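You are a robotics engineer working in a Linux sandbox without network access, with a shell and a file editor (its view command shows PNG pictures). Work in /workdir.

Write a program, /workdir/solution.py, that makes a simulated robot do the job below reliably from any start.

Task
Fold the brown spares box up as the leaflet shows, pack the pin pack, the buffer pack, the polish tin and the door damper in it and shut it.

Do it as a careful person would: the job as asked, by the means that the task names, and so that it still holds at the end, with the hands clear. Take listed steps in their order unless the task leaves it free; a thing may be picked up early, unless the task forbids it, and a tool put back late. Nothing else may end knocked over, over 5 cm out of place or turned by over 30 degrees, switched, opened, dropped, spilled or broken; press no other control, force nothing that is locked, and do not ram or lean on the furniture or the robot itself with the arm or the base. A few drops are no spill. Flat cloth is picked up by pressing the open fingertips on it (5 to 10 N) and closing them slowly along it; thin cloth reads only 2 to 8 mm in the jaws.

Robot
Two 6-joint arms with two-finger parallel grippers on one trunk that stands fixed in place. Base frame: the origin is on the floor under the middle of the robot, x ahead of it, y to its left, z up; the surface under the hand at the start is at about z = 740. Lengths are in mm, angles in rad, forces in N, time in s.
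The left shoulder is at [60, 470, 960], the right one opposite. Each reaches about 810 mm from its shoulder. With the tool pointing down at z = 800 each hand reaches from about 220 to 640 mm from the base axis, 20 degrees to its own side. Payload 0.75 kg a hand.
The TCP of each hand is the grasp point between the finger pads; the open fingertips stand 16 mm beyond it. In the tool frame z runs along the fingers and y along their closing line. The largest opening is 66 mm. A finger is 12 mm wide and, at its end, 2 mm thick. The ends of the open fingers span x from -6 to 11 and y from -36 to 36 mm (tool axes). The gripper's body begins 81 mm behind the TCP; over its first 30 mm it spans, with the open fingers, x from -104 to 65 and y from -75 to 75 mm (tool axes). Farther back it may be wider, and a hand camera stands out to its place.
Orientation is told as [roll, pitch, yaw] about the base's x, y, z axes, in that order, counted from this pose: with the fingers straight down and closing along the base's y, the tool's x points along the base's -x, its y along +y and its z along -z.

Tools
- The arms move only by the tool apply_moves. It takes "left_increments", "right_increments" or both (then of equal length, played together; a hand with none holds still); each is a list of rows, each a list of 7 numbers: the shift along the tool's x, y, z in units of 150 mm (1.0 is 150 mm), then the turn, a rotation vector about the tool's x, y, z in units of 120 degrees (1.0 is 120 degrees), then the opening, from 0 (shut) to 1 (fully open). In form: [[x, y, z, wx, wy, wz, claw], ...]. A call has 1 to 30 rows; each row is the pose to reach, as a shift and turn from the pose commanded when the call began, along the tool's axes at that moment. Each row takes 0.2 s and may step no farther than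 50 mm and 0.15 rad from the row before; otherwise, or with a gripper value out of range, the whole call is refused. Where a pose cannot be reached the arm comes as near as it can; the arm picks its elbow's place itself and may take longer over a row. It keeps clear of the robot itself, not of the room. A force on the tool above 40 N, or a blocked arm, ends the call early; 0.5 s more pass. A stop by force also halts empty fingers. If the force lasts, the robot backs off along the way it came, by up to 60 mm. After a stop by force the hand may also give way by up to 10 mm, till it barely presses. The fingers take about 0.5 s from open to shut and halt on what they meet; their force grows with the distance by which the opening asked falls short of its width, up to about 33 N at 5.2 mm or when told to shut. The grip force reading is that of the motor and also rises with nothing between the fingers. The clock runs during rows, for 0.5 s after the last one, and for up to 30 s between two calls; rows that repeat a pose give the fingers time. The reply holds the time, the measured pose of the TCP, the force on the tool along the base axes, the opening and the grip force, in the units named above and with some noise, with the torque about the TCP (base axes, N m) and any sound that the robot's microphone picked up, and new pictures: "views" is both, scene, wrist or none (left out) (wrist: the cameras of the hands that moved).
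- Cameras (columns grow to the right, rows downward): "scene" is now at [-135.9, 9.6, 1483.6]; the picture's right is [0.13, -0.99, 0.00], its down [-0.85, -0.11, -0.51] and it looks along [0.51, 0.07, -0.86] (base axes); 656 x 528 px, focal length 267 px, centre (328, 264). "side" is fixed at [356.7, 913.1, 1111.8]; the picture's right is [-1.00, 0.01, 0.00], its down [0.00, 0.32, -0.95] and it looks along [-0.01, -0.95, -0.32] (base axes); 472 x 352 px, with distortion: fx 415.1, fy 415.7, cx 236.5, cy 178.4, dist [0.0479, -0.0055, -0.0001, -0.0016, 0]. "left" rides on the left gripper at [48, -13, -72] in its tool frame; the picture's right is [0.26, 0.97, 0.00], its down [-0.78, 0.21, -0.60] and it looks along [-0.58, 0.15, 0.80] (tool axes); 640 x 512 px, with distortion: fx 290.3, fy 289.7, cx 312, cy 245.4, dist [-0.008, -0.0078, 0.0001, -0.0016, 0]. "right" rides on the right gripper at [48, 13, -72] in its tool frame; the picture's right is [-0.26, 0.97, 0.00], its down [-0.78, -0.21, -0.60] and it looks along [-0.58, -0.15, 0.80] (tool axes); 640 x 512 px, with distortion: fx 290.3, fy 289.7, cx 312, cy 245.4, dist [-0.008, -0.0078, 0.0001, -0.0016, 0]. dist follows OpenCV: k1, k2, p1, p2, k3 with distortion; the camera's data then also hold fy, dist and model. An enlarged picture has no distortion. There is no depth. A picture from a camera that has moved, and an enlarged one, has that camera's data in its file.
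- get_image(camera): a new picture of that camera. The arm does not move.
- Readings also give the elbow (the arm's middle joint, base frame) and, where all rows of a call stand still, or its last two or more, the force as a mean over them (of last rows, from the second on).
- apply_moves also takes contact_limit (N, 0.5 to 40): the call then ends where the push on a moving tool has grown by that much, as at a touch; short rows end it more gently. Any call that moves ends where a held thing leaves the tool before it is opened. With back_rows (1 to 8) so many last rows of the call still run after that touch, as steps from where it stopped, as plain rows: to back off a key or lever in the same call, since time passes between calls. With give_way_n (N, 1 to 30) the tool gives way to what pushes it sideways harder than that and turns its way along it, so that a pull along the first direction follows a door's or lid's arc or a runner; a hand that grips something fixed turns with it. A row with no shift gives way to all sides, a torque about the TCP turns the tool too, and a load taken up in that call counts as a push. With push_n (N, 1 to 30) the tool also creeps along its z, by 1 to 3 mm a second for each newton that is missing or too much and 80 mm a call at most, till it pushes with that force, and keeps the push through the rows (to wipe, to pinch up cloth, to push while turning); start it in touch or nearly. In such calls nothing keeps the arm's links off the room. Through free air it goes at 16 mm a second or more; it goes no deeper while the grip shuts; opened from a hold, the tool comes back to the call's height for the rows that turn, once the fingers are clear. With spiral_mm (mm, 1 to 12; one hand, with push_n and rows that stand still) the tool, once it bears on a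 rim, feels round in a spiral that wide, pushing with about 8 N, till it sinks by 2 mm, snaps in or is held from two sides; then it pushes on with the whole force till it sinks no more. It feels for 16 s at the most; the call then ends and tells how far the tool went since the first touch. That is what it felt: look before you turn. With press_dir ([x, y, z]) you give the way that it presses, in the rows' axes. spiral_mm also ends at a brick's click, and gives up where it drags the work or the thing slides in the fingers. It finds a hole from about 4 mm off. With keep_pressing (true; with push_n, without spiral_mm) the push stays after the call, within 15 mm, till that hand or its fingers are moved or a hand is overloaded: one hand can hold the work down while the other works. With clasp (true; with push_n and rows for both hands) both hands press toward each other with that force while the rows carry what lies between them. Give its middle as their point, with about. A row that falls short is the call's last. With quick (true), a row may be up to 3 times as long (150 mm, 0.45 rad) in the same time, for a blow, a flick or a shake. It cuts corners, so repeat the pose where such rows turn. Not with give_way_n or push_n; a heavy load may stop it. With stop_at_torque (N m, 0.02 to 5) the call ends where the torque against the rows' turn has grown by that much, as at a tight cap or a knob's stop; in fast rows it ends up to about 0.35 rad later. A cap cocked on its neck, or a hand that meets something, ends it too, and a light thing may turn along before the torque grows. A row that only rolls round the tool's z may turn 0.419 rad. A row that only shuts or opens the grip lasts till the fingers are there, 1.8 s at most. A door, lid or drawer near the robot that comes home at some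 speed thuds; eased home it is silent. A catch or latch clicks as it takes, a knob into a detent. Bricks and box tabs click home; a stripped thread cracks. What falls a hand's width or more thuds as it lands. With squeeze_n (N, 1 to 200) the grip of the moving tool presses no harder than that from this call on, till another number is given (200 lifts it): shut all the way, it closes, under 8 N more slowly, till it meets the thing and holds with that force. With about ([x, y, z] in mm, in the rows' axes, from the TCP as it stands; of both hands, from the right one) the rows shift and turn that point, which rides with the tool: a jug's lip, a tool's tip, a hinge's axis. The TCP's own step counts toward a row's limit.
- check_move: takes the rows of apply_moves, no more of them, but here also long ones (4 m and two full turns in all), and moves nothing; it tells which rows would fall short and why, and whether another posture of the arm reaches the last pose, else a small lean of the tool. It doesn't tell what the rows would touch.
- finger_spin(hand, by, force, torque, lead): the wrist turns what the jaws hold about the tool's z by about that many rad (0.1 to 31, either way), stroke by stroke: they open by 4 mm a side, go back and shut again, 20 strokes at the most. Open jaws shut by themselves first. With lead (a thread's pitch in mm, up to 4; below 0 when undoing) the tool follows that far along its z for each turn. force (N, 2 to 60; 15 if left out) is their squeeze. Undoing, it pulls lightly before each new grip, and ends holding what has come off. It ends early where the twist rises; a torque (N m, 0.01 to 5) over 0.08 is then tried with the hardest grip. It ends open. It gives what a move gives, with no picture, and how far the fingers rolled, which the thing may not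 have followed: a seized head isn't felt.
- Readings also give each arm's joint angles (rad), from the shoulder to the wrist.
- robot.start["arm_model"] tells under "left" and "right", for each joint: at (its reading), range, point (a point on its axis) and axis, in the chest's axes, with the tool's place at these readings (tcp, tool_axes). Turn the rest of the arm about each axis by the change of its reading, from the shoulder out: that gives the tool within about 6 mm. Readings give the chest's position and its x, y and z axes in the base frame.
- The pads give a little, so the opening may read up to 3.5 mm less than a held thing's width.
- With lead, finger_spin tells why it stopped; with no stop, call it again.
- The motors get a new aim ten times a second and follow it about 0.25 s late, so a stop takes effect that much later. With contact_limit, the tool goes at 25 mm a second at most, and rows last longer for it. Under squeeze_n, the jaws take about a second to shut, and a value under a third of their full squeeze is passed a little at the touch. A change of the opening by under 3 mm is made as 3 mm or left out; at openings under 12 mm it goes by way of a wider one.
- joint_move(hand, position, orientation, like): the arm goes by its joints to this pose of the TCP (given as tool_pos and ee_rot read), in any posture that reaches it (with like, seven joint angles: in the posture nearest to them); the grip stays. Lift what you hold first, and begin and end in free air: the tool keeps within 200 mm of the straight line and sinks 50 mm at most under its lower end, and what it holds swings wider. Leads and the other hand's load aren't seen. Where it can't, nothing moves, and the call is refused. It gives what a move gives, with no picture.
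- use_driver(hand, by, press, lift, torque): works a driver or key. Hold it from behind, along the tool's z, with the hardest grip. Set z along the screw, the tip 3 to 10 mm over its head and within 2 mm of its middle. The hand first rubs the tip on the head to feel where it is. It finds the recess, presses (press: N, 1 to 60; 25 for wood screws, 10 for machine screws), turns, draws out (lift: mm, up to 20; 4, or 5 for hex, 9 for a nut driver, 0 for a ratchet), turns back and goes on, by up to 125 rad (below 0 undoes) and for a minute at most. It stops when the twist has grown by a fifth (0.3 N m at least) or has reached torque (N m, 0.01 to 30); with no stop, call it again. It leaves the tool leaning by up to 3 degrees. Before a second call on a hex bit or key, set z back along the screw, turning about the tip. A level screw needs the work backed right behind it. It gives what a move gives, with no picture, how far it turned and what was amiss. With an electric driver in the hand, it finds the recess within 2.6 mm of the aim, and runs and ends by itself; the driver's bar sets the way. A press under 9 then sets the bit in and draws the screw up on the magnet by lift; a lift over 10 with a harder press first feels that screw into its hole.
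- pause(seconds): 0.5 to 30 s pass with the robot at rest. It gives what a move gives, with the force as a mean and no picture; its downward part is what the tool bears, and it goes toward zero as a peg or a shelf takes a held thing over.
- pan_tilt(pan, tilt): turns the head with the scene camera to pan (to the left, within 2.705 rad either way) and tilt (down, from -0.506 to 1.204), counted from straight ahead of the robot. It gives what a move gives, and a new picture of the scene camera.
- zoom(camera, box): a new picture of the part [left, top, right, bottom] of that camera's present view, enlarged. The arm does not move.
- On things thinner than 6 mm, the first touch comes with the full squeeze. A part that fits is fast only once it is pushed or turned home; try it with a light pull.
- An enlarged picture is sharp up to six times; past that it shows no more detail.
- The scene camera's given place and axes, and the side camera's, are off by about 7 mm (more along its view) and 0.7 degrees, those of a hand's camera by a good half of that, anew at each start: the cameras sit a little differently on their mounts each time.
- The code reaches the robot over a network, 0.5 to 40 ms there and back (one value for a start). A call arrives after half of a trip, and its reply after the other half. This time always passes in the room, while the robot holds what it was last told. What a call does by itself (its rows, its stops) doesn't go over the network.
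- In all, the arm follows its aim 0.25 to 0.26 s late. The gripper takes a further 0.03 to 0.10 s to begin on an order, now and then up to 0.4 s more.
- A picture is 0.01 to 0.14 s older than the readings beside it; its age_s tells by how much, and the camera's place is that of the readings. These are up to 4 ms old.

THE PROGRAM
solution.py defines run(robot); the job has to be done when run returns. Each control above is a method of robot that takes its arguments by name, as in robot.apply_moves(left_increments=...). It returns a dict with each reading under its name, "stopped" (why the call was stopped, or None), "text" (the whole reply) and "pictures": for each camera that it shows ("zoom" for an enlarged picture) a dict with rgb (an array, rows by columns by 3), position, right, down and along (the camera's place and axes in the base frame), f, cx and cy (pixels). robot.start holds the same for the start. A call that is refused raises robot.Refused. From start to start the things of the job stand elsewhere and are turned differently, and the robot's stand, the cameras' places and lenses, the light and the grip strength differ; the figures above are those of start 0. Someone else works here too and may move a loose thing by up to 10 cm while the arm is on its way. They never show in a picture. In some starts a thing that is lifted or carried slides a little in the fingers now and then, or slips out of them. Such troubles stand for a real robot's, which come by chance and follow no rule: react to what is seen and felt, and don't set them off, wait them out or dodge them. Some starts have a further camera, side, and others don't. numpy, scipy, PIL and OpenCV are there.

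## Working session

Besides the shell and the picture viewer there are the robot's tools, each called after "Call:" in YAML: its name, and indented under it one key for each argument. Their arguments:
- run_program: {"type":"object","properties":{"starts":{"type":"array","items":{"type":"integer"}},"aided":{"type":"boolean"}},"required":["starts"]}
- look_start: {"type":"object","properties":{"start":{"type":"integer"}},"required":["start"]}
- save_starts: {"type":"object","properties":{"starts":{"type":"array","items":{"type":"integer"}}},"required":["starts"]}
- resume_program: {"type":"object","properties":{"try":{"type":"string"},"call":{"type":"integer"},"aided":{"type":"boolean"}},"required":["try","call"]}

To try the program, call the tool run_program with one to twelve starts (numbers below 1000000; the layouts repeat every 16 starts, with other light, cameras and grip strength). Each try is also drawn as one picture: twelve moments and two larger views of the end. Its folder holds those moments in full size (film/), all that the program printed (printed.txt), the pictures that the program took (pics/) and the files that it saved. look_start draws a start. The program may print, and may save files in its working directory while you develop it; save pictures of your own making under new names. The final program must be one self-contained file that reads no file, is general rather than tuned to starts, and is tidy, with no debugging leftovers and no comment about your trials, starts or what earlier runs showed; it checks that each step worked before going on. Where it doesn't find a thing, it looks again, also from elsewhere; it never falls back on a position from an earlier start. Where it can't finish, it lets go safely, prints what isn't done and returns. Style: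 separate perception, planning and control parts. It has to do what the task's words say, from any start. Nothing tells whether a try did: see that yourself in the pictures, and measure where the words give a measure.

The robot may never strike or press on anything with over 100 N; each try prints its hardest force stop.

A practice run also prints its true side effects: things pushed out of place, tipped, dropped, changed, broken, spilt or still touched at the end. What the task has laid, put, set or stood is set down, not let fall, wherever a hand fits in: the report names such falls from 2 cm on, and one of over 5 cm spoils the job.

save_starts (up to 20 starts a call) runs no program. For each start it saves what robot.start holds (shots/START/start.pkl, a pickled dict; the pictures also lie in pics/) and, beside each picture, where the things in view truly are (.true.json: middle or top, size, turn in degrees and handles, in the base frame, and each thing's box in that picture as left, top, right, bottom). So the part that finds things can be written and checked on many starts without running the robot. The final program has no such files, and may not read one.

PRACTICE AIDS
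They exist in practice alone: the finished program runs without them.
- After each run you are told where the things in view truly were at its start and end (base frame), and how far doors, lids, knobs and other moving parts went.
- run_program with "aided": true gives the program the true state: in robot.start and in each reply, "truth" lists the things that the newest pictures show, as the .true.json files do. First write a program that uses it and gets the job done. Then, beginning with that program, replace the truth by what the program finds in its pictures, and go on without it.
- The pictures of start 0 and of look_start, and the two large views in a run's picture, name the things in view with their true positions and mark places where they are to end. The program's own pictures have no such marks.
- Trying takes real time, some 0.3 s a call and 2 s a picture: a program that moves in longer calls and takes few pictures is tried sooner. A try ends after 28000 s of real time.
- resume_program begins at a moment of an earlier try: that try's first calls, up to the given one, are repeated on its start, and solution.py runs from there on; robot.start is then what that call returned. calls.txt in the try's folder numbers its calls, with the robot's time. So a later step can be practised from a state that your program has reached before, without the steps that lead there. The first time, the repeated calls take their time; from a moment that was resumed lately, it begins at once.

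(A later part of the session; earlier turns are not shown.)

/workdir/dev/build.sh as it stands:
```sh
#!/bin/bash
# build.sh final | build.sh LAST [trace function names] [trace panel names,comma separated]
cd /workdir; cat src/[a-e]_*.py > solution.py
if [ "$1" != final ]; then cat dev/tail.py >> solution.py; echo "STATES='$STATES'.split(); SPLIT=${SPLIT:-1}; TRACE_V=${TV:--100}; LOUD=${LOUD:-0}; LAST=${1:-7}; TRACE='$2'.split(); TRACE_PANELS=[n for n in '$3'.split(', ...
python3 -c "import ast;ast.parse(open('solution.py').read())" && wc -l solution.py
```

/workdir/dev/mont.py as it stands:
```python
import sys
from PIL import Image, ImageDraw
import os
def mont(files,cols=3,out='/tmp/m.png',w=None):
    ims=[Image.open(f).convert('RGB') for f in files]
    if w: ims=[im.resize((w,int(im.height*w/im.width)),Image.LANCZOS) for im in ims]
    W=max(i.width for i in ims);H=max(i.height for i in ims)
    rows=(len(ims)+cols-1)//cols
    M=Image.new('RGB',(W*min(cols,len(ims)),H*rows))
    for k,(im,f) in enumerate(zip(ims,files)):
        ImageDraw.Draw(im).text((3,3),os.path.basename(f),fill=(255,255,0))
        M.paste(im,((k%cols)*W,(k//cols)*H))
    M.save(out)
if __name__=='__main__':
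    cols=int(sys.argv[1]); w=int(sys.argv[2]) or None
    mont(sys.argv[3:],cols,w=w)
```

Call:
run_program:
  starts: [6,8,9,10,11,13,15,1]
  aided: true

```text
start 6: the program ran to its end; ended at 1321 s after 797 calls; force stops 0; side effects: none; picture: runs/076_start6/film.png
truly, at the start (base frame, mm): brown spares box middle [442.0, -177.0, 741.0], turned -175.0 degrees; pin pack middle [330.0, 127.0, 750.0], turned -34.0 degrees; brown spares box inside top [442.0, -179.0, 743.0], turned -175.0 degrees; buffer pack middle [370.0, 229.0, 749.0], turned -3.0 degrees; polish tin middle [556.0, 228.0, 749.0], turned -139.0 degrees; door damper middle [444.0, 97.0, 748.0], turned -21.0 degrees; brown spares box right side middle [320.0, -188.0, 741.0], turned to 0.0 degrees (shut 90.0, open 0.0); brown spares box right front ear middle [311.0, -80.0, 741.0], turned to -0.0 degrees (shut 90.0, open 0.0); brown spares box front wall middle [433.0, -70.0, 741.0], turned to -0.0 degrees (shut 90.0, open 0.0); brown spares box right back ear middle [330.0, -294.0, 741.0], turned to 0.0 degrees (shut 90.0, open 0.0); brown spares box wall top middle [431.0, -42.0, 741.0], turned to -0.0 degrees (shut 90.0, open 0.0); brown spares box inner wall middle [428.0, -13.0, 741.0], turned to -0.0 degrees (shut 90.0, open 0.0); brown spares box back wall middle [451.0, -284.0, 741.0], turned to -0.0 degrees (shut 90.0, open 0.0); brown spares box left side middle [564.0, -167.0, 741.0], turned to 0.0 degrees (shut 90.0, open 0.0); brown spares box left front ear middle [555.0, -60.0, 741.0], turned to -0.0 degrees (shut 90.0, open 0.0); brown spares box right lid wing middle [349.0, -398.0, 741.0], turned to 0.0 degrees (shut 90.0, open 0.0)
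truly, at the end (base frame, mm): brown spares box middle [384.0, 61.0, 741.0], turned 179.0 degrees; pin pack middle [423.0, 85.0, 753.0], turned -92.0 degrees; brown spares box inside top [384.0, 59.0, 743.0], turned 179.0 degrees; buffer pack middle [349.0, 81.0, 752.0], turned 88.0 degrees; polish tin middle [423.0, 22.0, 752.0], turned 161.0 degrees; door damper middle [360.0, 25.0, 751.0], turned -1.0 degrees; brown spares box wall top middle [386.0, 139.0, 793.0], turned to 82.0 degrees (shut 90.0, open 0.0); brown spares box right front ear middle [319.0, 141.0, 767.0], turned to 89.6 degrees (shut 90.0, open 0.0); brown spares box front wall middle [386.0, 143.0, 767.0], turned to 89.5 degrees (shut 90.0, open 0.0); brown spares box inner wall middle [386.0, 136.0, 768.0], turned to 97.2 degrees (shut 90.0, open 0.0); brown spares box lid flap middle [386.0, 131.0, 770.0], turned to 86.8 degrees (shut 90.0, open 0.0); brown spares box left front ear middle [453.0, 138.0, 767.0], turned to 89.6 degrees (shut 90.0, open 0.0)
truly, parts that move: brown spares box right side turns from 90 (shut) to 0 (open) degrees: 0 at the start, 0 to 158.2 on the way, 90 at the end; brown spares box right front ear turns from 90 (shut) to 0 (open) degrees: -0 at the start, -69.8 to 148.7 on the way, 89.6 at the end; brown spares box front wall turns from 90 (shut) to 0 (open) degrees: -0 at the start, -0 to 90.5 on the way, 89.5 at the end; brown spares box right back ear turns from 90 (shut) to 0 (open) degrees: 0 at the start, -69.7 to 155.3 on the way, 89.6 at the end; brown spares box wall top turns from 90 (shut) to 0 (open) degrees: -0 at the start, -0.1 to 98.3 on the way, 82 at the end; brown spares box inner wall turns from 90 (shut) to 0 (open) degrees: -0 at the start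, -1.6 to 109.7 on the way, 97.2 at the end; brown spares box back wall turns from 90 (shut) to 0 (open) degrees: -0 at the start, -0.4 to 90.5 on the way, 87.6 at the end; brown spares box left side turns from 90 (shut) to 0 (open) degrees: 0 at the start, 0 to 159.6 on the way, 90 at the end
END call 793 t 1321 FW 90 top 82 IW 97 fl 87 nfe 90 ffe 90 | pol(-36,36,11) pin(-36,-26,13) buf(37,-21,11) doo(26,34,10)

start 8: the program ran to its end; ended at 1526 s after 899 calls; force stops 2, the hardest at 44 N; side effects: none; picture: runs/076_start8/film.png
truly, at the start (base frame, mm): brown spares box middle [430.0, -203.0, 741.0], turned -177.0 degrees; pin pack middle [457.0, 81.0, 750.0], turned 163.0 degrees; brown spares box inside top [430.0, -205.0, 743.0], turned -177.0 degrees; buffer pack middle [469.0, 182.0, 749.0], turned -78.0 degrees; polish tin middle [637.0, -112.0, 749.0], turned 63.0 degrees; door damper middle [536.0, 138.0, 748.0], turned 78.0 degrees; brown spares box back wall middle [436.0, -310.0, 741.0], turned to -0.0 degrees (shut 90.0, open 0.0); brown spares box left back ear middle [558.0, -303.0, 741.0], turned to 0.0 degrees (shut 90.0, open 0.0); brown spares box lid middle [442.0, -412.0, 741.0], turned to 0.0 degrees (shut 90.0, open 0.0); brown spares box right back ear middle [314.0, -316.0, 741.0], turned to 0.0 degrees (shut 90.0, open 0.0); brown spares box left side middle [552.0, -196.0, 741.0], turned to 0.0 degrees (shut 90.0, open 0.0); brown spares box left lid wing middle [553.0, -409.0, 741.0], turned to 0.0 degrees (shut 90.0, open 0.0); brown spares box right side middle [308.0, -210.0, 741.0], turned to 0.0 degrees (shut 90.0, open 0.0); brown spares box right lid wing middle [330.0, -421.0, 741.0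], turned to 0.0 degrees (shut 90.0, open 0.0); brown spares box front wall middle [424.0, -96.0, 741.0], turned to -0.0 degrees (shut 90.0, open 0.0); brown spares box lid flap middle [447.0, -509.0, 741.0], turned to 0.0 degrees (shut 90.0, open 0.0)
truly, at the end (base frame, mm): brown spares box middle [391.0, 39.0, 741.0], turned 178.0 degrees; pin pack middle [431.0, 77.0, 753.0], turned 86.0 degrees; brown spares box inside top [391.0, 38.0, 743.0], turned 178.0 degrees; buffer pack middle [356.0, 65.0, 752.0], turned -92.0 degrees; polish tin middle [434.0, 21.0, 752.0], turned 145.0 degrees; door damper middle [349.0, 15.0, 751.0], turned 165.0 degrees; brown spares box wall top middle [394.0, 118.0, 793.0], turned to 82.3 degrees (shut 90.0, open 0.0); brown spares box right front ear middle [326.0, 120.0, 768.0], turned to 89.9 degrees (shut 90.0, open 0.0); brown spares box front wall middle [394.0, 121.0, 767.0], turned to 89.5 degrees (shut 90.0, open 0.0); brown spares box inner wall middle [394.0, 114.0, 768.0], turned to 96.8 degrees (shut 90.0, open 0.0)
truly, parts that move: brown spares box back wall turns from 90 (shut) to 0 (open) degrees: -0 at the start, -1 to 82.2 on the way, 43.5 at the end; brown spares box left back ear turns from 90 (shut) to 0 (open) degrees: 0 at the start, -28.6 to 172 on the way, 172 at the end; brown spares box lid turns from 90 (shut) to 0 (open) degrees: 0 at the start, -0.1 to 122.5 on the way, 93 at the end; brown spares box right back ear turns from 90 (shut) to 0 (open) degrees: 0 at the start, -67.2 to 172 on the way, 172 at the end; brown spares box left side turns from 90 (shut) to 0 (open) degrees: 0 at the start, 0 to 147.1 on the way, 88.8 at the end; brown spares box left lid wing turns from 90 (shut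) to 0 (open) degrees: 0 at the start, 0 to 172 on the way, 107.6 at the end; brown spares box right side turns from 90 (shut) to 0 (open) degrees: 0 at the start, 0 to 157.4 on the way, 88.7 at the end; brown spares box right lid wing turns from 90 (shut) to 0 (open) degrees: 0 at the start, 0 to 172 on the way, 107.6 at the end
   #710 TROUBLE stopped in row 1 (left hand): the force on the tool passed its limit at 41 N (the readings @ fold_wing:1966 hold_lid:1955 touch_down:1407 settle:952
   #815 TROUBLE stopped in row 1 (left hand): the force on the tool passed its limit at 44 N (the readings @ shut_lid:1981 close_lid:2026 touch_down:1407 settle:952
FAILED 7 stopped in row 1 (left hand): the force on the tool passed its limit at 44 N (the readings are from after the stop); the commanded pose is now the measured one

start 9: the program ran to its end; ended at 1376 s after 842 calls; force stops 0; side effects: none; picture: runs/076_start9/film.png
truly, at the start (base frame, mm): brown spares box middle [332.0, -210.0, 741.0], turned 175.0 degrees; pin pack middle [388.0, 84.0, 750.0], turned 62.0 degrees; brown spares box inside top [332.0, -212.0, 743.0], turned 175.0 degrees; buffer pack middle [498.0, 112.0, 749.0], turned -82.0 degrees; polish tin middle [290.0, 58.0, 749.0], turned 53.0 degrees; door damper middle [589.0, 139.0, 748.0], turned -64.0 degrees; brown spares box left side middle [454.0, -220.0, 741.0], turned to 0.0 degrees (shut 90.0, open 0.0); brown spares box left back ear middle [445.0, -327.0, 741.0], turned to 0.0 degrees (shut 90.0, open 0.0); brown spares box back wall middle [323.0, -317.0, 741.0], turned to -0.0 degrees (shut 90.0, open 0.0); brown spares box left front ear middle [462.0, -113.0, 741.0], turned to -0.0 degrees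 (shut 90.0, open 0.0); brown spares box front wall middle [341.0, -103.0, 741.0], turned to -0.0 degrees (shut 90.0, open 0.0); brown spares box left lid wing middle [426.0, -431.0, 741.0], turned to 0.0 degrees (shut 90.0, open 0.0); brown spares box lid middle [315.0, -419.0, 741.0], turned to 0.0 degrees (shut 90.0, open 0.0); brown spares box wall top middle [343.0, -75.0, 741.0], turned to -0.0 degrees (shut 90.0, open 0.0); brown spares box right side middle [210.0, -200.0, 741.0], turned to 0.0 degrees (shut 90.0, open 0.0); leaflet middle [660.0, -185.0, 873.0], turned -88.0 degrees
truly, at the end (base frame, mm): brown spares box middle [386.0, 51.0, 741.0], turned -180.0 degrees; pin pack middle [421.0, 71.0, 753.0], turned 91.0 degrees; brown spares box inside top [386.0, 49.0, 743.0], turned -180.0 degrees; buffer pack middle [348.0, 76.0, 752.0], turned -90.0 degrees; polish tin middle [424.0, 8.0, 752.0], turned 20.0 degrees; door damper middle [361.0, 14.0, 751.0], turned 0.0 degrees; brown spares box wall top middle [385.0, 130.0, 793.0], turned to 83.0 degrees (shut 90.0, open 0.0); brown spares box right front ear middle [318.0, 129.0, 767.0], turned to 89.6 degrees (shut 90.0, open 0.0); brown spares box front wall middle [385.0, 133.0, 767.0], turned to 89.5 degrees (shut 90.0, open 0.0); brown spares box inner wall middle [385.0, 126.0, 768.0], turned to 96.1 degrees (shut 90.0, open 0.0); brown spares box lid flap middle [385.0, 121.0, 766.0], turned to 85.4 degrees (shut 90.0, open 0.0); brown spares box left front ear middle [453.0, 130.0, 767.0], turned to 89.6 degrees (shut 90.0, open 0.0)
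truly, parts that move: brown spares box left side turns from 90 (shut) to 0 (open) degrees: 0 at the start, 0 to 155 on the way, 89.9 at the end; brown spares box left back ear turns from 90 (shut) to 0 (open) degrees: 0 at the start, -58.9 to 157.1 on the way, 89.6 at the end; brown spares box back wall turns from 90 (shut) to 0 (open) degrees: -0 at the start, -0.8 to 90.5 on the way, 87.7 at the end; brown spares box left front ear turns from 90 (shut) to 0 (open) degrees: -0 at the start, -58.9 to 146.8 on the way, 89.6 at the end; brown spares box front wall turns from 90 (shut) to 0 (open) degrees: -0 at the start, -0 to 90.5 on the way, 89.5 at the end; brown spares box left lid wing turns from 90 (shut) to 0 (open) degrees: 0 at the start, 0 to 168.5 on the way, 99.3 at the end; brown spares box lid turns from 90 (shut) to 0 (open) degrees: 0 at the start, 0 to 94.4 on the way, 94.4 at the end; brown spares box wall top turns from 90 (shut) to 0 (open) degrees: -0 at the start, -0.1 to 98.2 on the way, 83 at the end
END call 838 t 1376 FW 90 top 83 IW 96 fl 85 nfe 90 ffe 90 | pol(-38,36,11) pin(-34,-26,13) buf(38,-30,11) doo(24,31,10)

start 10: the program ran to its end; ended at 1487 s after 882 calls; force stops 0; side effects: none; picture: runs/076_start10/film.png
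truly, at the start (base frame, mm): brown spares box middle [448.0, -102.0, 741.0], turned 157.0 degrees; pin pack middle [287.0, 77.0, 750.0], turned 81.0 degrees; brown spares box inside top [447.0, -103.0, 743.0], turned 157.0 degrees; buffer pack middle [431.0, 196.0, 749.0], turned 69.0 degrees; polish tin middle [577.0, 321.0, 749.0], turned 71.0 degrees; door damper middle [509.0, 244.0, 748.0], turned -96.0 degrees; brown spares box right side middle [335.0, -55.0, 741.0], turned to 0.0 degrees (shut 90.0, open 0.0); brown spares box right back ear middle [294.0, -154.0, 741.0], turned to 0.0 degrees (shut 90.0, open 0.0); brown spares box back wall middle [407.0, -201.0, 741.0], turned to -0.0 degrees (shut 90.0, open 0.0); brown spares box right front ear middle [377.0, 44.0, 741.0], turned to -0.0 degrees (shut 90.0, open 0.0); brown spares box right lid wing middle [263.0, -255.0, 741.0], turned to 0.0 degrees (shut 90.0, open 0.0); brown spares box front wall middle [489.0, -3.0, 741.0], turned to -0.0 degrees (shut 90.0, open 0.0); brown spares box lid middle [368.0, -295.0, 741.0], turned to 0.0 degrees (shut 90.0, open 0.0); brown spares box wall top middle [500.0, 24.0, 741.0], turned to -0.0 degrees (shut 90.0, open 0.0); brown spares box left side middle [561.0, -149.0, 741.0], turned to 0.0 degrees (shut 90.0, open 0.0); brown spares box left back ear middle [520.0, -247.0, 741.0], turned to 0.0 degrees (shut 90.0, open 0.0)
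truly, at the end (base frame, mm): brown spares box middle [388.0, 62.0, 741.0], turned 179.0 degrees; pin pack middle [426.0, 86.0, 753.0], turned 89.0 degrees; brown spares box inside top [388.0, 60.0, 743.0], turned 179.0 degrees; buffer pack middle [351.0, 87.0, 752.0], turned 90.0 degrees; polish tin middle [427.0, 20.0, 752.0], turned -5.0 degrees; door damper middle [350.0, 23.0, 751.0], turned 179.0 degrees; brown spares box wall top middle [389.0, 140.0, 793.0], turned to 83.6 degrees (shut 90.0, open 0.0); brown spares box right front ear middle [322.0, 141.0, 767.0], turned to 89.6 degrees (shut 90.0, open 0.0); brown spares box front wall middle [389.0, 143.0, 767.0], turned to 89.5 degrees (shut 90.0, open 0.0); brown spares box inner wall middle [389.0, 136.0, 768.0], turned to 95.6 degrees (shut 90.0, open 0.0); brown spares box lid flap middle [389.0, 132.0, 768.0], turned to 86.2 degrees (shut 90.0, open 0.0); brown spares box left front ear middle [456.0, 139.0, 767.0], turned to 89.6 degrees (shut 90.0, open 0.0)
truly, parts that move: brown spares box right side turns from 90 (shut) to 0 (open) degrees: 0 at the start, 0 to 151.8 on the way, 89.9 at the end; brown spares box right back ear turns from 90 (shut) to 0 (open) degrees: 0 at the start, -48.2 to 160.1 on the way, 89.8 at the end; brown spares box back wall turns from 90 (shut) to 0 (open) degrees: -0 at the start, -0.2 to 90.6 on the way, 87.7 at the end; brown spares box right front ear turns from 90 (shut) to 0 (open) degrees: -0 at the start, -48.2 to 152.8 on the way, 89.6 at the end; brown spares box right lid wing turns from 90 (shut) to 0 (open) degrees: 0 at the start, 0 to 172 on the way, 101.9 at the end; brown spares box front wall turns from 90 (shut) to 0 (open) degrees: -0 at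 the start, -0 to 90.5 on the way, 89.5 at the end; brown spares box lid turns from 90 (shut) to 0 (open) degrees: 0 at the start, 0 to 93.6 on the way, 93.6 at the end; brown spares box wall top turns from 90 (shut) to 0 (open) degrees: -0 at the start, -0.1 to 98.3 on the way, 83.6 at the end
END call 878 t 1486 FW 90 top 84 IW 96 fl 86 nfe 90 ffe 90 | pol(-38,39,12) pin(-37,-26,13) buf(37,-27,11) doo(38,36,10)

start 11: the program ran to its end; ended at 1244 s after 740 calls; force stops 0; side effects: none; picture: runs/076_start11/film.png
truly, at the start (base frame, mm): brown spares box middle [359.0, 10.0, 741.0], turned 178.0 degrees; pin pack middle [294.0, 256.0, 750.0], turned 78.0 degrees; brown spares box inside top [359.0, 9.0, 743.0], turned 178.0 degrees; buffer pack middle [474.0, 258.0, 749.0], turned 151.0 degrees; polish tin middle [575.0, 207.0, 749.0], turned -77.0 degrees; door damper middle [378.0, 284.0, 748.0], turned -62.0 degrees; brown spares box back wall middle [356.0, -97.0, 741.0], turned to -0.0 degrees (shut 90.0, open 0.0); brown spares box right side middle [237.0, 14.0, 741.0], turned to 0.0 degrees (shut 90.0, open 0.0); brown spares box front wall middle [362.0, 118.0, 741.0], turned to -0.0 degrees (shut 90.0, open 0.0); brown spares box left side middle [481.0, 7.0, 741.0], turned to 0.0 degrees (shut 90.0, open 0.0); brown spares box right back ear middle [234.0, -93.0, 741.0], turned to 0.0 degrees (shut 90.0, open 0.0); brown spares box wall top middle [363.0, 146.0, 741.0], turned to -0.0 degrees (shut 90.0, open 0.0); brown spares box left back ear middle [478.0, -100.0, 741.0], turned to 0.0 degrees (shut 90.0, open 0.0); brown spares box right front ear middle [240.0, 121.0, 741.0], turned to -0.0 degrees (shut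 90.0, open 0.0); brown spares box left front ear middle [484.0, 114.0, 741.0], turned to -0.0 degrees (shut 90.0, open 0.0); brown spares box inner wall middle [363.0, 175.0, 741.0], turned to -0.0 degrees (shut 90.0, open 0.0)
truly, at the end (base frame, mm): brown spares box middle [380.0, 50.0, 741.0], turned 180.0 degrees; pin pack middle [419.0, 72.0, 753.0], turned 90.0 degrees; brown spares box inside top [380.0, 48.0, 743.0], turned 180.0 degrees; buffer pack middle [346.0, 74.0, 752.0], turned 90.0 degrees; polish tin middle [419.0, 11.0, 752.0], turned -151.0 degrees; door damper middle [356.0, 13.0, 751.0], turned 1.0 degrees; brown spares box wall top middle [380.0, 129.0, 793.0], turned to 83.2 degrees (shut 90.0, open 0.0); brown spares box front wall middle [380.0, 132.0, 767.0], turned to 89.5 degrees (shut 90.0, open 0.0); brown spares box right front ear middle [313.0, 129.0, 767.0], turned to 89.6 degrees (shut 90.0, open 0.0); brown spares box inner wall middle [380.0, 125.0, 768.0], turned to 96.0 degrees (shut 90.0, open 0.0); brown spares box lid flap middle [380.0, 120.0, 768.0], turned to 86.1 degrees (shut 90.0, open 0.0); brown spares box left front ear middle [448.0, 128.0, 767.0], turned to 89.6 degrees (shut 90.0, open 0.0)
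truly, parts that move: brown spares box back wall turns from 90 (shut) to 0 (open) degrees: -0 at the start, -1.2 to 90.6 on the way, 87.7 at the end; brown spares box right side turns from 90 (shut) to 0 (open) degrees: 0 at the start, 0 to 153.2 on the way, 89.9 at the end; brown spares box front wall turns from 90 (shut) to 0 (open) degrees: -0 at the start, -0 to 90.5 on the way, 89.5 at the end; brown spares box left side turns from 90 (shut) to 0 (open) degrees: 0 at the start, 0 to 157.7 on the way, 90 at the end; brown spares box right back ear turns from 90 (shut) to 0 (open) degrees: 0 at the start, -53.1 to 161.7 on the way, 89.9 at the end; brown spares box wall top turns from 90 (shut) to 0 (open) degrees: -0 at the start, -0.1 to 97.7 on the way, 83.2 at the end; brown spares box left back ear turns from 90 (shut) to 0 (open) degrees: 0 at the start, -67.7 to 159.5 on the way, 89.9 at the end; brown spares box right front ear turns from 90 (shut) to 0 (open) degrees: -0 at the start, -53.2 to 148.2 on the way, 89.6 at the end
END call 736 t 1244 FW 90 top 83 IW 96 fl 86 nfe 90 ffe 90 | pol(-33,39,11) pin(-33,-21,13) buf(39,-23,11) doo(29,37,10)

start 13: the program ran to its end; ended at 1352 s after 810 calls; force stops 0; side effects: none; picture: runs/076_start13/film.png
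truly, at the start (base frame, mm): brown spares box middle [437.0, -202.0, 741.0], turned -163.0 degrees; pin pack middle [584.0, 97.0, 750.0], turned -29.0 degrees; brown spares box inside top [437.0, -204.0, 743.0], turned -163.0 degrees; buffer pack middle [325.0, 53.0, 749.0], turned -166.0 degrees; polish tin middle [408.0, 277.0, 749.0], turned 101.0 degrees; door damper middle [499.0, 204.0, 748.0], turned -148.0 degrees; brown spares box right side middle [320.0, -237.0, 741.0], turned to 0.0 degrees (shut 90.0, open 0.0); brown spares box front wall middle [406.0, -99.0, 741.0], turned to -0.0 degrees (shut 90.0, open 0.0); brown spares box right front ear middle [289.0, -134.0, 741.0], turned to -0.0 degrees (shut 90.0, open 0.0); brown spares box wall top middle [398.0, -71.0, 741.0], turned to -0.0 degrees (shut 90.0, open 0.0); brown spares box inner wall middle [390.0, -44.0, 741.0], turned to -0.0 degrees (shut 90.0, open 0.0); brown spares box back wall middle [467.0, -305.0, 741.0], turned to -0.0 degrees (shut 90.0, open 0.0); brown spares box right back ear middle [350.0, -339.0, 741.0], turned to 0.0 degrees (shut 90.0, open 0.0); brown spares box left side middle [554.0, -167.0, 741.0], turned to 0.0 degrees (shut 90.0, open 0.0); brown spares box left front ear middle [523.0, -64.0, 741.0], turned to -0.0 degrees (shut 90.0, open 0.0); brown spares box left back ear middle [584.0, -270.0, 741.0], turned to 0.0 degrees (shut 90.0, open 0.0)
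truly, at the end (base frame, mm): brown spares box middle [384.0, 48.0, 741.0], turned 180.0 degrees; pin pack middle [423.0, 70.0, 753.0], turned -90.0 degrees; brown spares box inside top [384.0, 46.0, 743.0], turned 180.0 degrees; buffer pack middle [348.0, 71.0, 752.0], turned 91.0 degrees; polish tin middle [425.0, 5.0, 752.0], turned 39.0 degrees; door damper middle [347.0, 12.0, 751.0], turned 180.0 degrees; brown spares box wall top middle [384.0, 127.0, 793.0], turned to 86.3 degrees (shut 90.0, open 0.0); brown spares box front wall middle [384.0, 130.0, 767.0], turned to 89.4 degrees (shut 90.0, open 0.0); brown spares box right front ear middle [317.0, 127.0, 767.0], turned to 89.6 degrees (shut 90.0, open 0.0); brown spares box inner wall middle [384.0, 123.0, 768.0], turned to 92.9 degrees (shut 90.0, open 0.0); brown spares box lid flap middle [384.0, 118.0, 765.0], turned to 85.0 degrees (shut 90.0, open 0.0); brown spares box left front ear middle [451.0, 126.0, 767.0], turned to 89.6 degrees (shut 90.0, open 0.0)
truly, parts that move: brown spares box right side turns from 90 (shut) to 0 (open) degrees: 0 at the start, 0 to 154.6 on the way, 90 at the end; brown spares box front wall turns from 90 (shut) to 0 (open) degrees: -0 at the start, -0 to 90.5 on the way, 89.4 at the end; brown spares box right front ear turns from 90 (shut) to 0 (open) degrees: -0 at the start, -57.9 to 147.7 on the way, 89.6 at the end; brown spares box wall top turns from 90 (shut) to 0 (open) degrees: -0 at the start, -0.1 to 98.3 on the way, 86.3 at the end; brown spares box inner wall turns from 90 (shut) to 0 (open) degrees: -0 at the start, -0 to 109.1 on the way, 92.9 at the end; brown spares box back wall turns from 90 (shut) to 0 (open) degrees: -0 at the start,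 -0.4 to 90.5 on the way, 87.7 at the end; brown spares box right back ear turns from 90 (shut) to 0 (open) degrees: 0 at the start, -57.9 to 159.9 on the way, 89.5 at the end; brown spares box left side turns from 90 (shut) to 0 (open) degrees: 0 at the start, 0 to 157 on the way, 90 at the end
END call 806 t 1351 FW 89 top 86 IW 93 fl 85 nfe 90 ffe 90 | pol(-40,42,11) pin(-38,-22,13) buf(36,-23,11) doo(37,35,10)

start 15: the program ran to its end; ended at 1335 s after 811 calls; force stops 0; side effects: none; picture: runs/076_start15/film.png
truly, at the start (base frame, mm): brown spares box middle [400.0, -226.0, 741.0], turned -175.0 degrees; pin pack middle [499.0, 120.0, 750.0], turned -170.0 degrees; brown spares box inside top [400.0, -228.0, 743.0], turned -175.0 degrees; buffer pack middle [404.0, 95.0, 749.0], turned 66.0 degrees; polish tin middle [538.0, 20.0, 749.0], turned 140.0 degrees; door damper middle [277.0, 32.0, 748.0], turned -40.0 degrees; brown spares box front wall middle [391.0, -120.0, 741.0], turned to -0.0 degrees (shut 90.0, open 0.0); brown spares box right side middle [278.0, -237.0, 741.0], turned to 0.0 degrees (shut 90.0, open 0.0); brown spares box wall top middle [388.0, -91.0, 741.0], turned to -0.0 degrees (shut 90.0, open 0.0); brown spares box right front ear middle [269.0, -130.0, 741.0], turned to -0.0 degrees (shut 90.0, open 0.0); brown spares box inner wall middle [386.0, -63.0, 741.0], turned to -0.0 degrees (shut 90.0, open 0.0); brown spares box back wall middle [409.0, -333.0, 741.0], turned to -0.0 degrees (shut 90.0, open 0.0); brown spares box left side middle [521.0, -216.0, 741.0], turned to 0.0 degrees (shut 90.0, open 0.0); brown spares box right back ear middle [287.0, -343.0, 741.0], turned to 0.0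 degrees (shut 90.0, open 0.0); brown spares box left front ear middle [512.0, -109.0, 741.0], turned to -0.0 degrees (shut 90.0, open 0.0); brown spares box left back ear middle [530.0, -323.0, 741.0], turned to 0.0 degrees (shut 90.0, open 0.0)
truly, at the end (base frame, mm): brown spares box middle [383.0, 46.0, 741.0], turned 179.0 degrees; pin pack middle [420.0, 60.0, 753.0], turned 89.0 degrees; brown spares box inside top [383.0, 45.0, 743.0], turned 179.0 degrees; buffer pack middle [347.0, 68.0, 752.0], turned 90.0 degrees; polish tin middle [419.0, 6.0, 752.0], turned 147.0 degrees; door damper middle [357.0, 8.0, 751.0], turned -1.0 degrees; brown spares box wall top middle [384.0, 125.0, 793.0], turned to 84.4 degrees (shut 90.0, open 0.0); brown spares box right front ear middle [316.0, 125.0, 767.0], turned to 89.6 degrees (shut 90.0, open 0.0); brown spares box front wall middle [384.0, 128.0, 767.0], turned to 89.5 degrees (shut 90.0, open 0.0); brown spares box inner wall middle [384.0, 121.0, 768.0], turned to 94.8 degrees (shut 90.0, open 0.0); leaflet middle [691.0, -297.0, 873.0], turned -85.0 degrees; brown spares box lid flap middle [384.0, 116.0, 766.0], turned to 85.5 degrees (shut 90.0, open 0.0); brown spares box left front ear middle [451.0, 124.0, 767.0], turned to 89.6 degrees (shut 90.0, open 0.0)
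truly, parts that move: brown spares box front wall turns from 90 (shut) to 0 (open) degrees: -0 at the start, -0 to 90.5 on the way, 89.5 at the end; brown spares box right side turns from 90 (shut) to 0 (open) degrees: 0 at the start, 0 to 158.1 on the way, 90 at the end; brown spares box wall top turns from 90 (shut) to 0 (open) degrees: -0 at the start, -0.1 to 97.7 on the way, 84.4 at the end; brown spares box right front ear turns from 90 (shut) to 0 (open) degrees: -0 at the start, -69.4 to 149.4 on the way, 89.6 at the end; brown spares box inner wall turns from 90 (shut) to 0 (open) degrees: -0 at the start, -1.5 to 108.7 on the way, 94.8 at the end; brown spares box back wall turns from 90 (shut) to 0 (open) degrees: -0 at the start, -0.4 to 90.5 on the way, 87.7 at the end; brown spares box left side turns from 90 (shut) to 0 (open) degrees: 0 at the start, 0 to 158.8 on the way, 90 at the end; brown spares box right back ear turns from 90 (shut) to 0 (open) degrees: 0 at the start, -69.3 to 158.9 on the way, 89.6 at the end
   #507 TROUBLE the polish tin has moved @ carry:1567
END call 807 t 1334 FW 90 top 84 IW 95 fl 86 nfe 90 ffe 90 | pol(-35,37,11) pin(-35,-16,13) buf(37,-23,11) doo(26,36,10)

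start 1: the program ran to its end; ended at 1370 s after 845 calls; force stops 0; side effects: none; picture: runs/076_start1/film.png
truly, at the start (base frame, mm): brown spares box middle [428.0, -180.0, 741.0], turned 144.0 degrees; pin pack middle [264.0, 53.0, 750.0], turned 93.0 degrees; brown spares box inside top [427.0, -182.0, 743.0], turned 144.0 degrees; buffer pack middle [455.0, 206.0, 749.0], turned -80.0 degrees; polish tin middle [558.0, 123.0, 749.0], turned 39.0 degrees; door damper middle [317.0, 166.0, 748.0], turned -116.0 degrees; brown spares box right side middle [330.0, -108.0, 741.0], turned to 0.0 degrees (shut 90.0, open 0.0); brown spares box back wall middle [365.0, -267.0, 741.0], turned to -0.0 degrees (shut 90.0, open 0.0); brown spares box right back ear middle [267.0, -195.0, 741.0], turned to 0.0 degrees (shut 90.0, open 0.0); brown spares box front wall middle [492.0, -94.0, 741.0], turned to -0.0 degrees (shut 90.0, open 0.0); brown spares box right front ear middle [393.0, -22.0, 741.0], turned to -0.0 degrees (shut 90.0, open 0.0); brown spares box wall top middle [509.0, -70.0, 741.0], turned to -0.0 degrees (shut 90.0, open 0.0); brown spares box left side middle [527.0, -252.0, 741.0], turned to 0.0 degrees (shut 90.0, open 0.0); brown spares box inner wall middle [525.0, -48.0, 741.0], turned to -0.0 degrees (shut 90.0, open 0.0); brown spares box left back ear middle [464.0, -339.0, 741.0], turned to 0.0 degrees (shut 90.0, open 0.0); brown spares box lid middle [305.0, -350.0, 741.0], turned to 0.0 degrees (shut 90.0, open 0.0)
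truly, at the end (base frame, mm): brown spares box middle [376.0, 51.0, 741.0], turned 179.0 degrees; pin pack middle [414.0, 70.0, 753.0], turned 90.0 degrees; brown spares box inside top [376.0, 49.0, 743.0], turned 179.0 degrees; buffer pack middle [338.0, 77.0, 752.0], turned -91.0 degrees; polish tin middle [414.0, 11.0, 752.0], turned -8.0 degrees; door damper middle [353.0, 15.0, 751.0], turned 0.0 degrees; brown spares box wall top middle [377.0, 129.0, 793.0], turned to 83.4 degrees (shut 90.0, open 0.0); brown spares box right front ear middle [310.0, 130.0, 767.0], turned to 89.6 degrees (shut 90.0, open 0.0); brown spares box front wall middle [377.0, 133.0, 767.0], turned to 89.5 degrees (shut 90.0, open 0.0); brown spares box inner wall middle [377.0, 126.0, 768.0], turned to 95.8 degrees (shut 90.0, open 0.0); brown spares box lid flap middle [377.0, 121.0, 766.0], turned to 85.5 degrees (shut 90.0, open 0.0); brown spares box left front ear middle [444.0, 129.0, 767.0], turned to 89.6 degrees (shut 90.0, open 0.0)
truly, parts that move: brown spares box right side turns from 90 (shut) to 0 (open) degrees: 0 at the start, 0 to 156.3 on the way, 89.9 at the end; brown spares box back wall turns from 90 (shut) to 0 (open) degrees: -0 at the start, -0.4 to 90.6 on the way, 87.7 at the end; brown spares box right back ear turns from 90 (shut) to 0 (open) degrees: 0 at the start, -63.6 to 159.3 on the way, 89.7 at the end; brown spares box front wall turns from 90 (shut) to 0 (open) degrees: -0 at the start, -0 to 90.5 on the way, 89.5 at the end; brown spares box right front ear turns from 90 (shut) to 0 (open) degrees: -0 at the start, -63.7 to 147.7 on the way, 89.6 at the end; brown spares box wall top turns from 90 (shut) to 0 (open) degrees: -0 at the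 start, -0.1 to 98.1 on the way, 83.4 at the end; brown spares box left side turns from 90 (shut) to 0 (open) degrees: 0 at the start, 0 to 157 on the way, 89.9 at the end; brown spares box inner wall turns from 90 (shut) to 0 (open) degrees: -0 at the start, -1.5 to 109.3 on the way, 95.8 at the end
   #111 inspect door damper [389.9 145.9 748.5] L [0.5 0.9 0. ] T [0. 0. 1.] flat | truth [381.0, 143.0, 748.0] -117.0 0
   #111 TROUBLE the fingers missed the door damper @ carry:1571 take_hold:1589
END call 841 t 1370 FW 90 top 83 IW 96 fl 86 nfe 90 ffe 90 | pol(-30,36,11) pin(-29,-22,13) buf(46,-28,11) doo(30,33,10)
```

```bash
cd /workdir; sed -n '/STEP 2/,$p' runs/076_start8/log.txt | cut -c1-190 | grep -v "heard\|carry" | tail -48
```

```text
   mark 261 near front
   #284 see (464,-70,179) err(0,0,0) ns 96 nbe 93 fs 87 ffe -12 fbe -12
   mark 285 far back
   #304 drag (463,-70,179)->(388,-65)
   #339 see (397,-69,180) err(0,0,-0) ns 96 nbe 93 fs 87 ffe -12 fbe 94
   mark 340 far front
   #359 see (400,-67,180) err(0,0,-0) ns 96 nbe 93 fs 87 ffe 93 fbe 94
   truth nbe 93 fbe 93 | 
STEP 3 roll the front wall in call 364 t 586
   #396 see (403,-63,180) err(0,0,0) FW 37 top 12 ns 96 nbe 93 fs 87 ffe 93 fbe 94
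   mark 397
   #440 see (407,-60,180) err(0,0,-0) nbe 93 fbe 94
   truth nbe 93 fbe 93 | pol(-230,50,9) pin(32,-277,10) buf(-48,-332,9) doo(-144,-281,8)
STEP 4 fold the back wall up call 445 t 730
   #470 see (407,-59,180) err(0,0,0) BW 30 li 13 nbe 93 fbe 94
STEP 5 pack the things call 471 t 788
   #495 tow (408,-60,180)->(365,40)
STEP 6 fold the flap and the wings in call 573 t 933
   mark 574
   #574 tow (364,40,180)->(385,125)
      crease flap 111@7
   #623 see (375,127,183) err(0,0,-0) li 5 fl 52 nbe 93 fbe 94
   mark 624 far
      crease far wing 139@7 177@7
   #662 see (377,126,183) err(0,0,-0) fl 52 nbe 93 fbe 94 fwg 19
   mark 663 far
      crease far wing 119@7 159@7
   #685 see (377,125,183) err(0,0,-0) fl 52 nbe 93 fbe 94 fwg 100
   mark 686 near
   #686 tow (377,125,183)->(444,125)
   #710 stopped in row 1 (left hand): the force on the tool passed its limit at 41 N (the readings are from after the stop); the commanded pose is now the measured one
   #710 TROUBLE stopped in row 1 (left hand): the force on the tool passed its limit at 41 N (the readings @ fold_wing:1966 hold_lid:1955 touch_down:1407 settle:952
   #716 see (444,126,179) err(0,0,-0) BW 7 fl 52 nbe 93 fbe 94 fwg 100
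   mark 717 near
      crease near wing 120@7 146@7 166@7
   #761 see (444,124,179) err(0,0,0) li 5 fl 52 nbe 93 nwg 101 fbe 94 fwg 100
   truth FW 90 top 83 IW 96 fl 52 ns 90 nfe 90 ffe 90 | pol(-38,37,12) pin(-39,-21,13) buf(35,-24,12) doo(40,35,10)
STEP 7 shut the lid call 766 t 1269
   mark 767
   #767 tow (444,124,179)->(385,45)
   #815 stopped in row 1 (left hand): the force on the tool passed its limit at 44 N (the readings are from after the stop); the commanded pose is now the measured one
   #815 TROUBLE stopped in row 1 (left hand): the force on the tool passed its limit at 44 N (the readings @ shut_lid:1981 close_lid:2026 touch_down:1407 settle:952
   #820 see (389,34,178) err(0,0,-0) BW 33 li 61 fl 52 nbe 93 nwg 101/104 fbe 94 fwg 100
   mark 821
   #861 see (390,33,178) err(0,0,0) BW 37 li 69 fl 35/38 nbe 90 nwg 101 fbe 90 fwg 100
   mark 862
   #898 see (391,39,178) err(0,0,0) BW 38 li 79 fl 41 nbe 90 nwg 101 fbe 90 fwg 100
FAILED 7 stopped in row 1 (left hand): the force on the tool passed its limit at 44 N (the readings are from after the stop); the commanded pose is now the measured one
```

View /workdir/runs/076_start8/film.png

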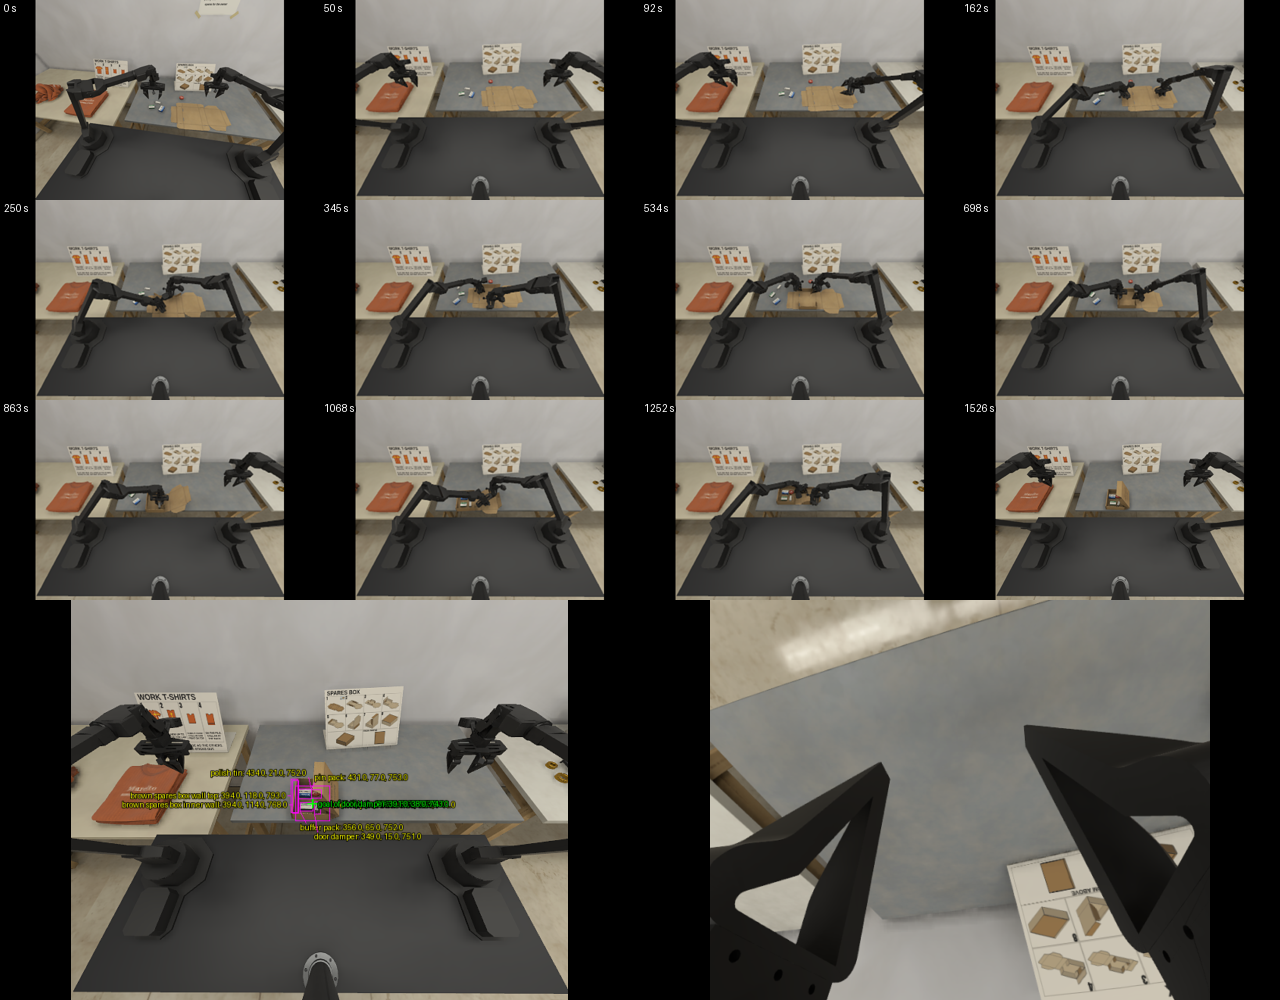

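```bash
cd /workdir/runs/076_start8/pics; ls *_zoom.png | sort -n | tail -22 | tr '\n' ' '; python3 ../../../dev/mont.py 3 430 $(ls *_zoom.png | sort -n | awk -F_ '$1>=750' | sed -n '1p;6,20p' | tail -9 | head -9)
```

```text
745_zoom.png 757_zoom.png 758_zoom.png 759_zoom.png 762_zoom.png 773_zoom.png 778_zoom.png 820_zoom.png 821_zoom.png 822_zoom.png 823_zoom.png 824_zoom.png 828_zoom.png 837_zoom.png 838_zoom.png 839_zoom.png 841_zoom.png 880_zoom.png 883_zoom.png 922_zoom.png 925_zoom.png 960_zoom.png 
```

View /tmp/m.png

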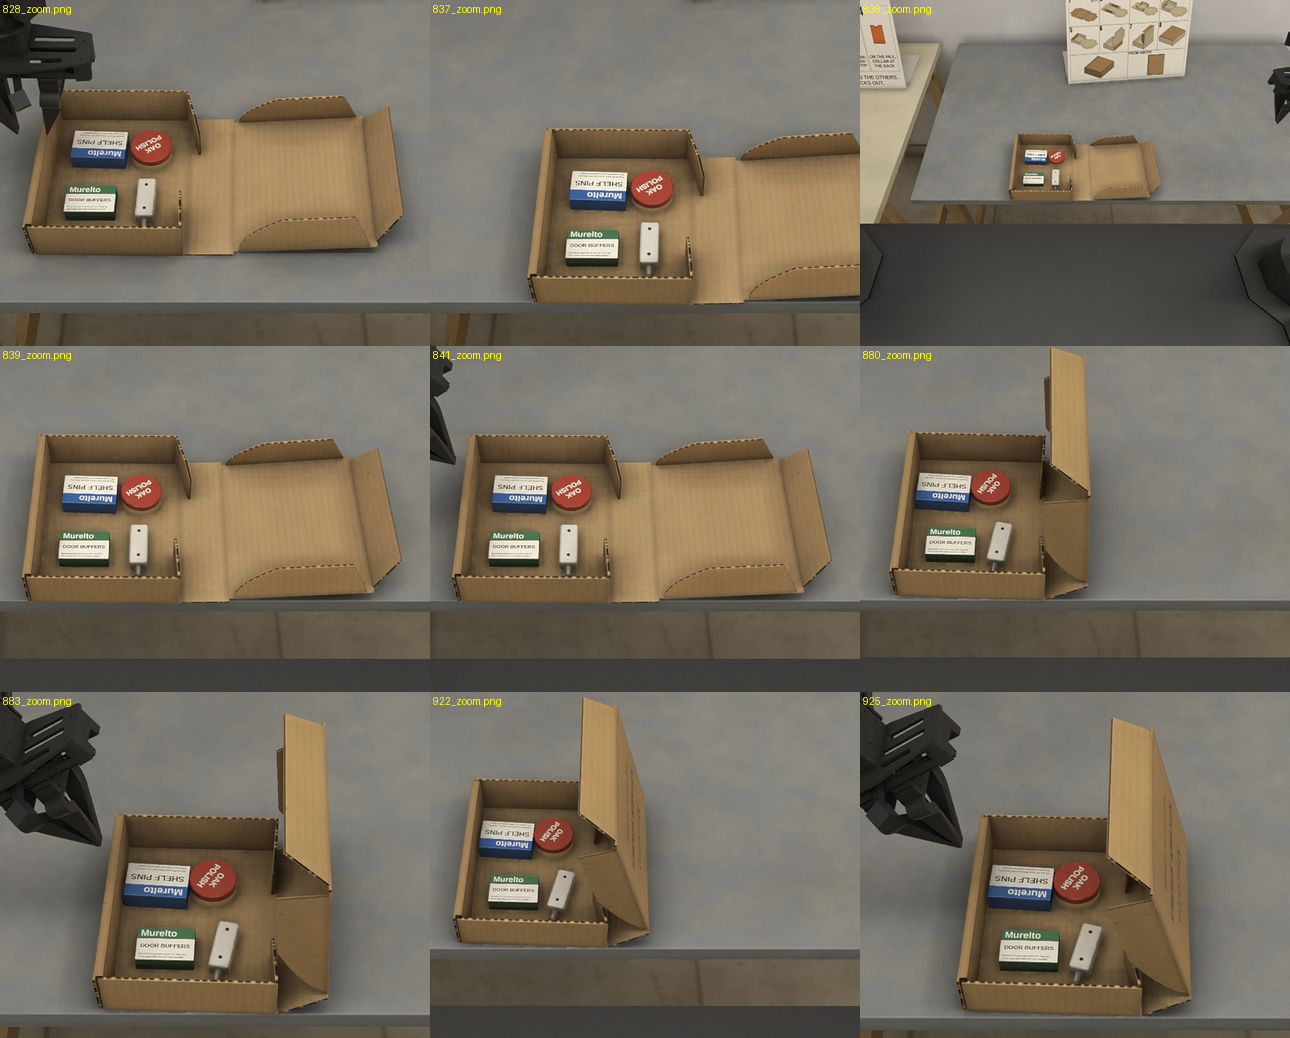

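```bash
cd /workdir; SPLIT=0 TV=110 HOOK='job.persist = lambda done, action, *c, **k: Job.persist(job, done, action, *c, tries=1)' dev/build.sh 7 "raise_lid swing_up close_lid" "back wall,lid,near back ear,far back ear,near wing,far wing,flap"
```

```text
2178 solution.py
```

Call:
resume_program:
  try: "076_start8"
  call: 767
  aided: true

```text
start 8: the program ran to its end; ended at 1271 s after 1 calls; force stops 1, the hardest at 41 N; side effects: none; picture: runs/077_start8/film.png
truly, at the start (base frame, mm): brown spares box middle [430.0, -203.0, 741.0], turned -177.0 degrees; pin pack middle [457.0, 81.0, 750.0], turned 163.0 degrees; brown spares box inside top [430.0, -205.0, 743.0], turned -177.0 degrees; buffer pack middle [469.0, 182.0, 749.0], turned -78.0 degrees; polish tin middle [637.0, -112.0, 749.0], turned 63.0 degrees; door damper middle [536.0, 138.0, 748.0], turned 78.0 degrees; brown spares box back wall middle [436.0, -310.0, 741.0], turned to -0.0 degrees (shut 90.0, open 0.0); brown spares box left back ear middle [558.0, -303.0, 741.0], turned to 0.0 degrees (shut 90.0, open 0.0); brown spares box lid middle [442.0, -412.0, 741.0], turned to 0.0 degrees (shut 90.0, open 0.0); brown spares box right back ear middle [314.0, -316.0, 741.0], turned to 0.0 degrees (shut 90.0, open 0.0); brown spares box left side middle [552.0, -196.0, 741.0], turned to 0.0 degrees (shut 90.0, open 0.0); brown spares box left lid wing middle [553.0, -409.0, 741.0], turned to 0.0 degrees (shut 90.0, open 0.0); brown spares box right side middle [308.0, -210.0, 741.0], turned to 0.0 degrees (shut 90.0, open 0.0); brown spares box right lid wing middle [330.0, -421.0, 741.0], turned to 0.0 degrees (shut 90.0, open 0.0); brown spares box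 front wall middle [424.0, -96.0, 741.0], turned to -0.0 degrees (shut 90.0, open 0.0); brown spares box lid flap middle [447.0, -509.0, 741.0], turned to 0.0 degrees (shut 90.0, open 0.0)
truly, at the end (base frame, mm): brown spares box middle [444.0, 125.0, 741.0], turned 179.0 degrees; pin pack middle [484.0, 146.0, 753.0], turned 88.0 degrees; brown spares box inside top [444.0, 124.0, 743.0], turned 179.0 degrees; buffer pack middle [409.0, 150.0, 752.0], turned -90.0 degrees; polish tin middle [483.0, 87.0, 752.0], turned 124.0 degrees; door damper middle [404.0, 90.0, 751.0], turned 179.0 degrees; brown spares box wall top middle [445.0, 204.0, 793.0], turned to 83.0 degrees (shut 90.0, open 0.0); brown spares box right front ear middle [378.0, 204.0, 767.0], turned to 89.6 degrees (shut 90.0, open 0.0); brown spares box front wall middle [445.0, 207.0, 767.0], turned to 89.5 degrees (shut 90.0, open 0.0); brown spares box inner wall middle [445.0, 200.0, 768.0], turned to 96.2 degrees (shut 90.0, open 0.0); brown spares box lid flap middle [442.0, -171.0, 773.0], turned to 51.5 degrees (shut 90.0, open 0.0); brown spares box left front ear middle [512.0, 203.0, 767.0], turned to 89.6 degrees (shut 90.0, open 0.0); brown spares box right side middle [348.0, 126.0, 767.0], turned to 90.0 degrees (shut 90.0, open 0.0)
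truly, parts that move: brown spares box back wall turns from 90 (shut) to 0 (open) degrees: -0 at the start, -1 to 82.2 on the way, 1.5 at the end; brown spares box left back ear turns from 90 (shut) to 0 (open) degrees: 0 at the start, -28.6 to 159.4 on the way, 74.6 at the end; brown spares box lid turns from 90 (shut) to 0 (open) degrees: 0 at the start, -0.1 to 29.8 on the way, 3.2 at the end; brown spares box right back ear turns from 90 (shut) to 0 (open) degrees: 0 at the start, -67.2 to 160.6 on the way, 93.2 at the end; brown spares box left side turns from 90 (shut) to 0 (open) degrees: 0 at the start, 0 to 147.1 on the way, 90.5 at the end; brown spares box left lid wing turns from 90 (shut) to 0 (open) degrees: 0 at the start, 0 to 165.1 on the way, 97.4 at the end; brown spares box right side turns from 90 (shut) to 0 (open) degrees: 0 at the start, 0 to 157.4 on the way, 90 at the end; brown spares box right lid wing turns from 90 (shut) to 0 (open) degrees: 0 at the start, 0 to 171.1 on the way, 101.2 at the end
FAILED 7 name 'job' is not defined
```

```bash
cd /workdir; SPLIT=0 TV=110 HOOK='JOB.persist = lambda done, action, *c, **k: Job.persist(JOB, done, action, *c, tries=1)' dev/build.sh 7 "raise_lid swing_up close_lid" "back wall,lid,near back ear,far back ear,near wing,far wing,flap"
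```

```text
2178 solution.py
```

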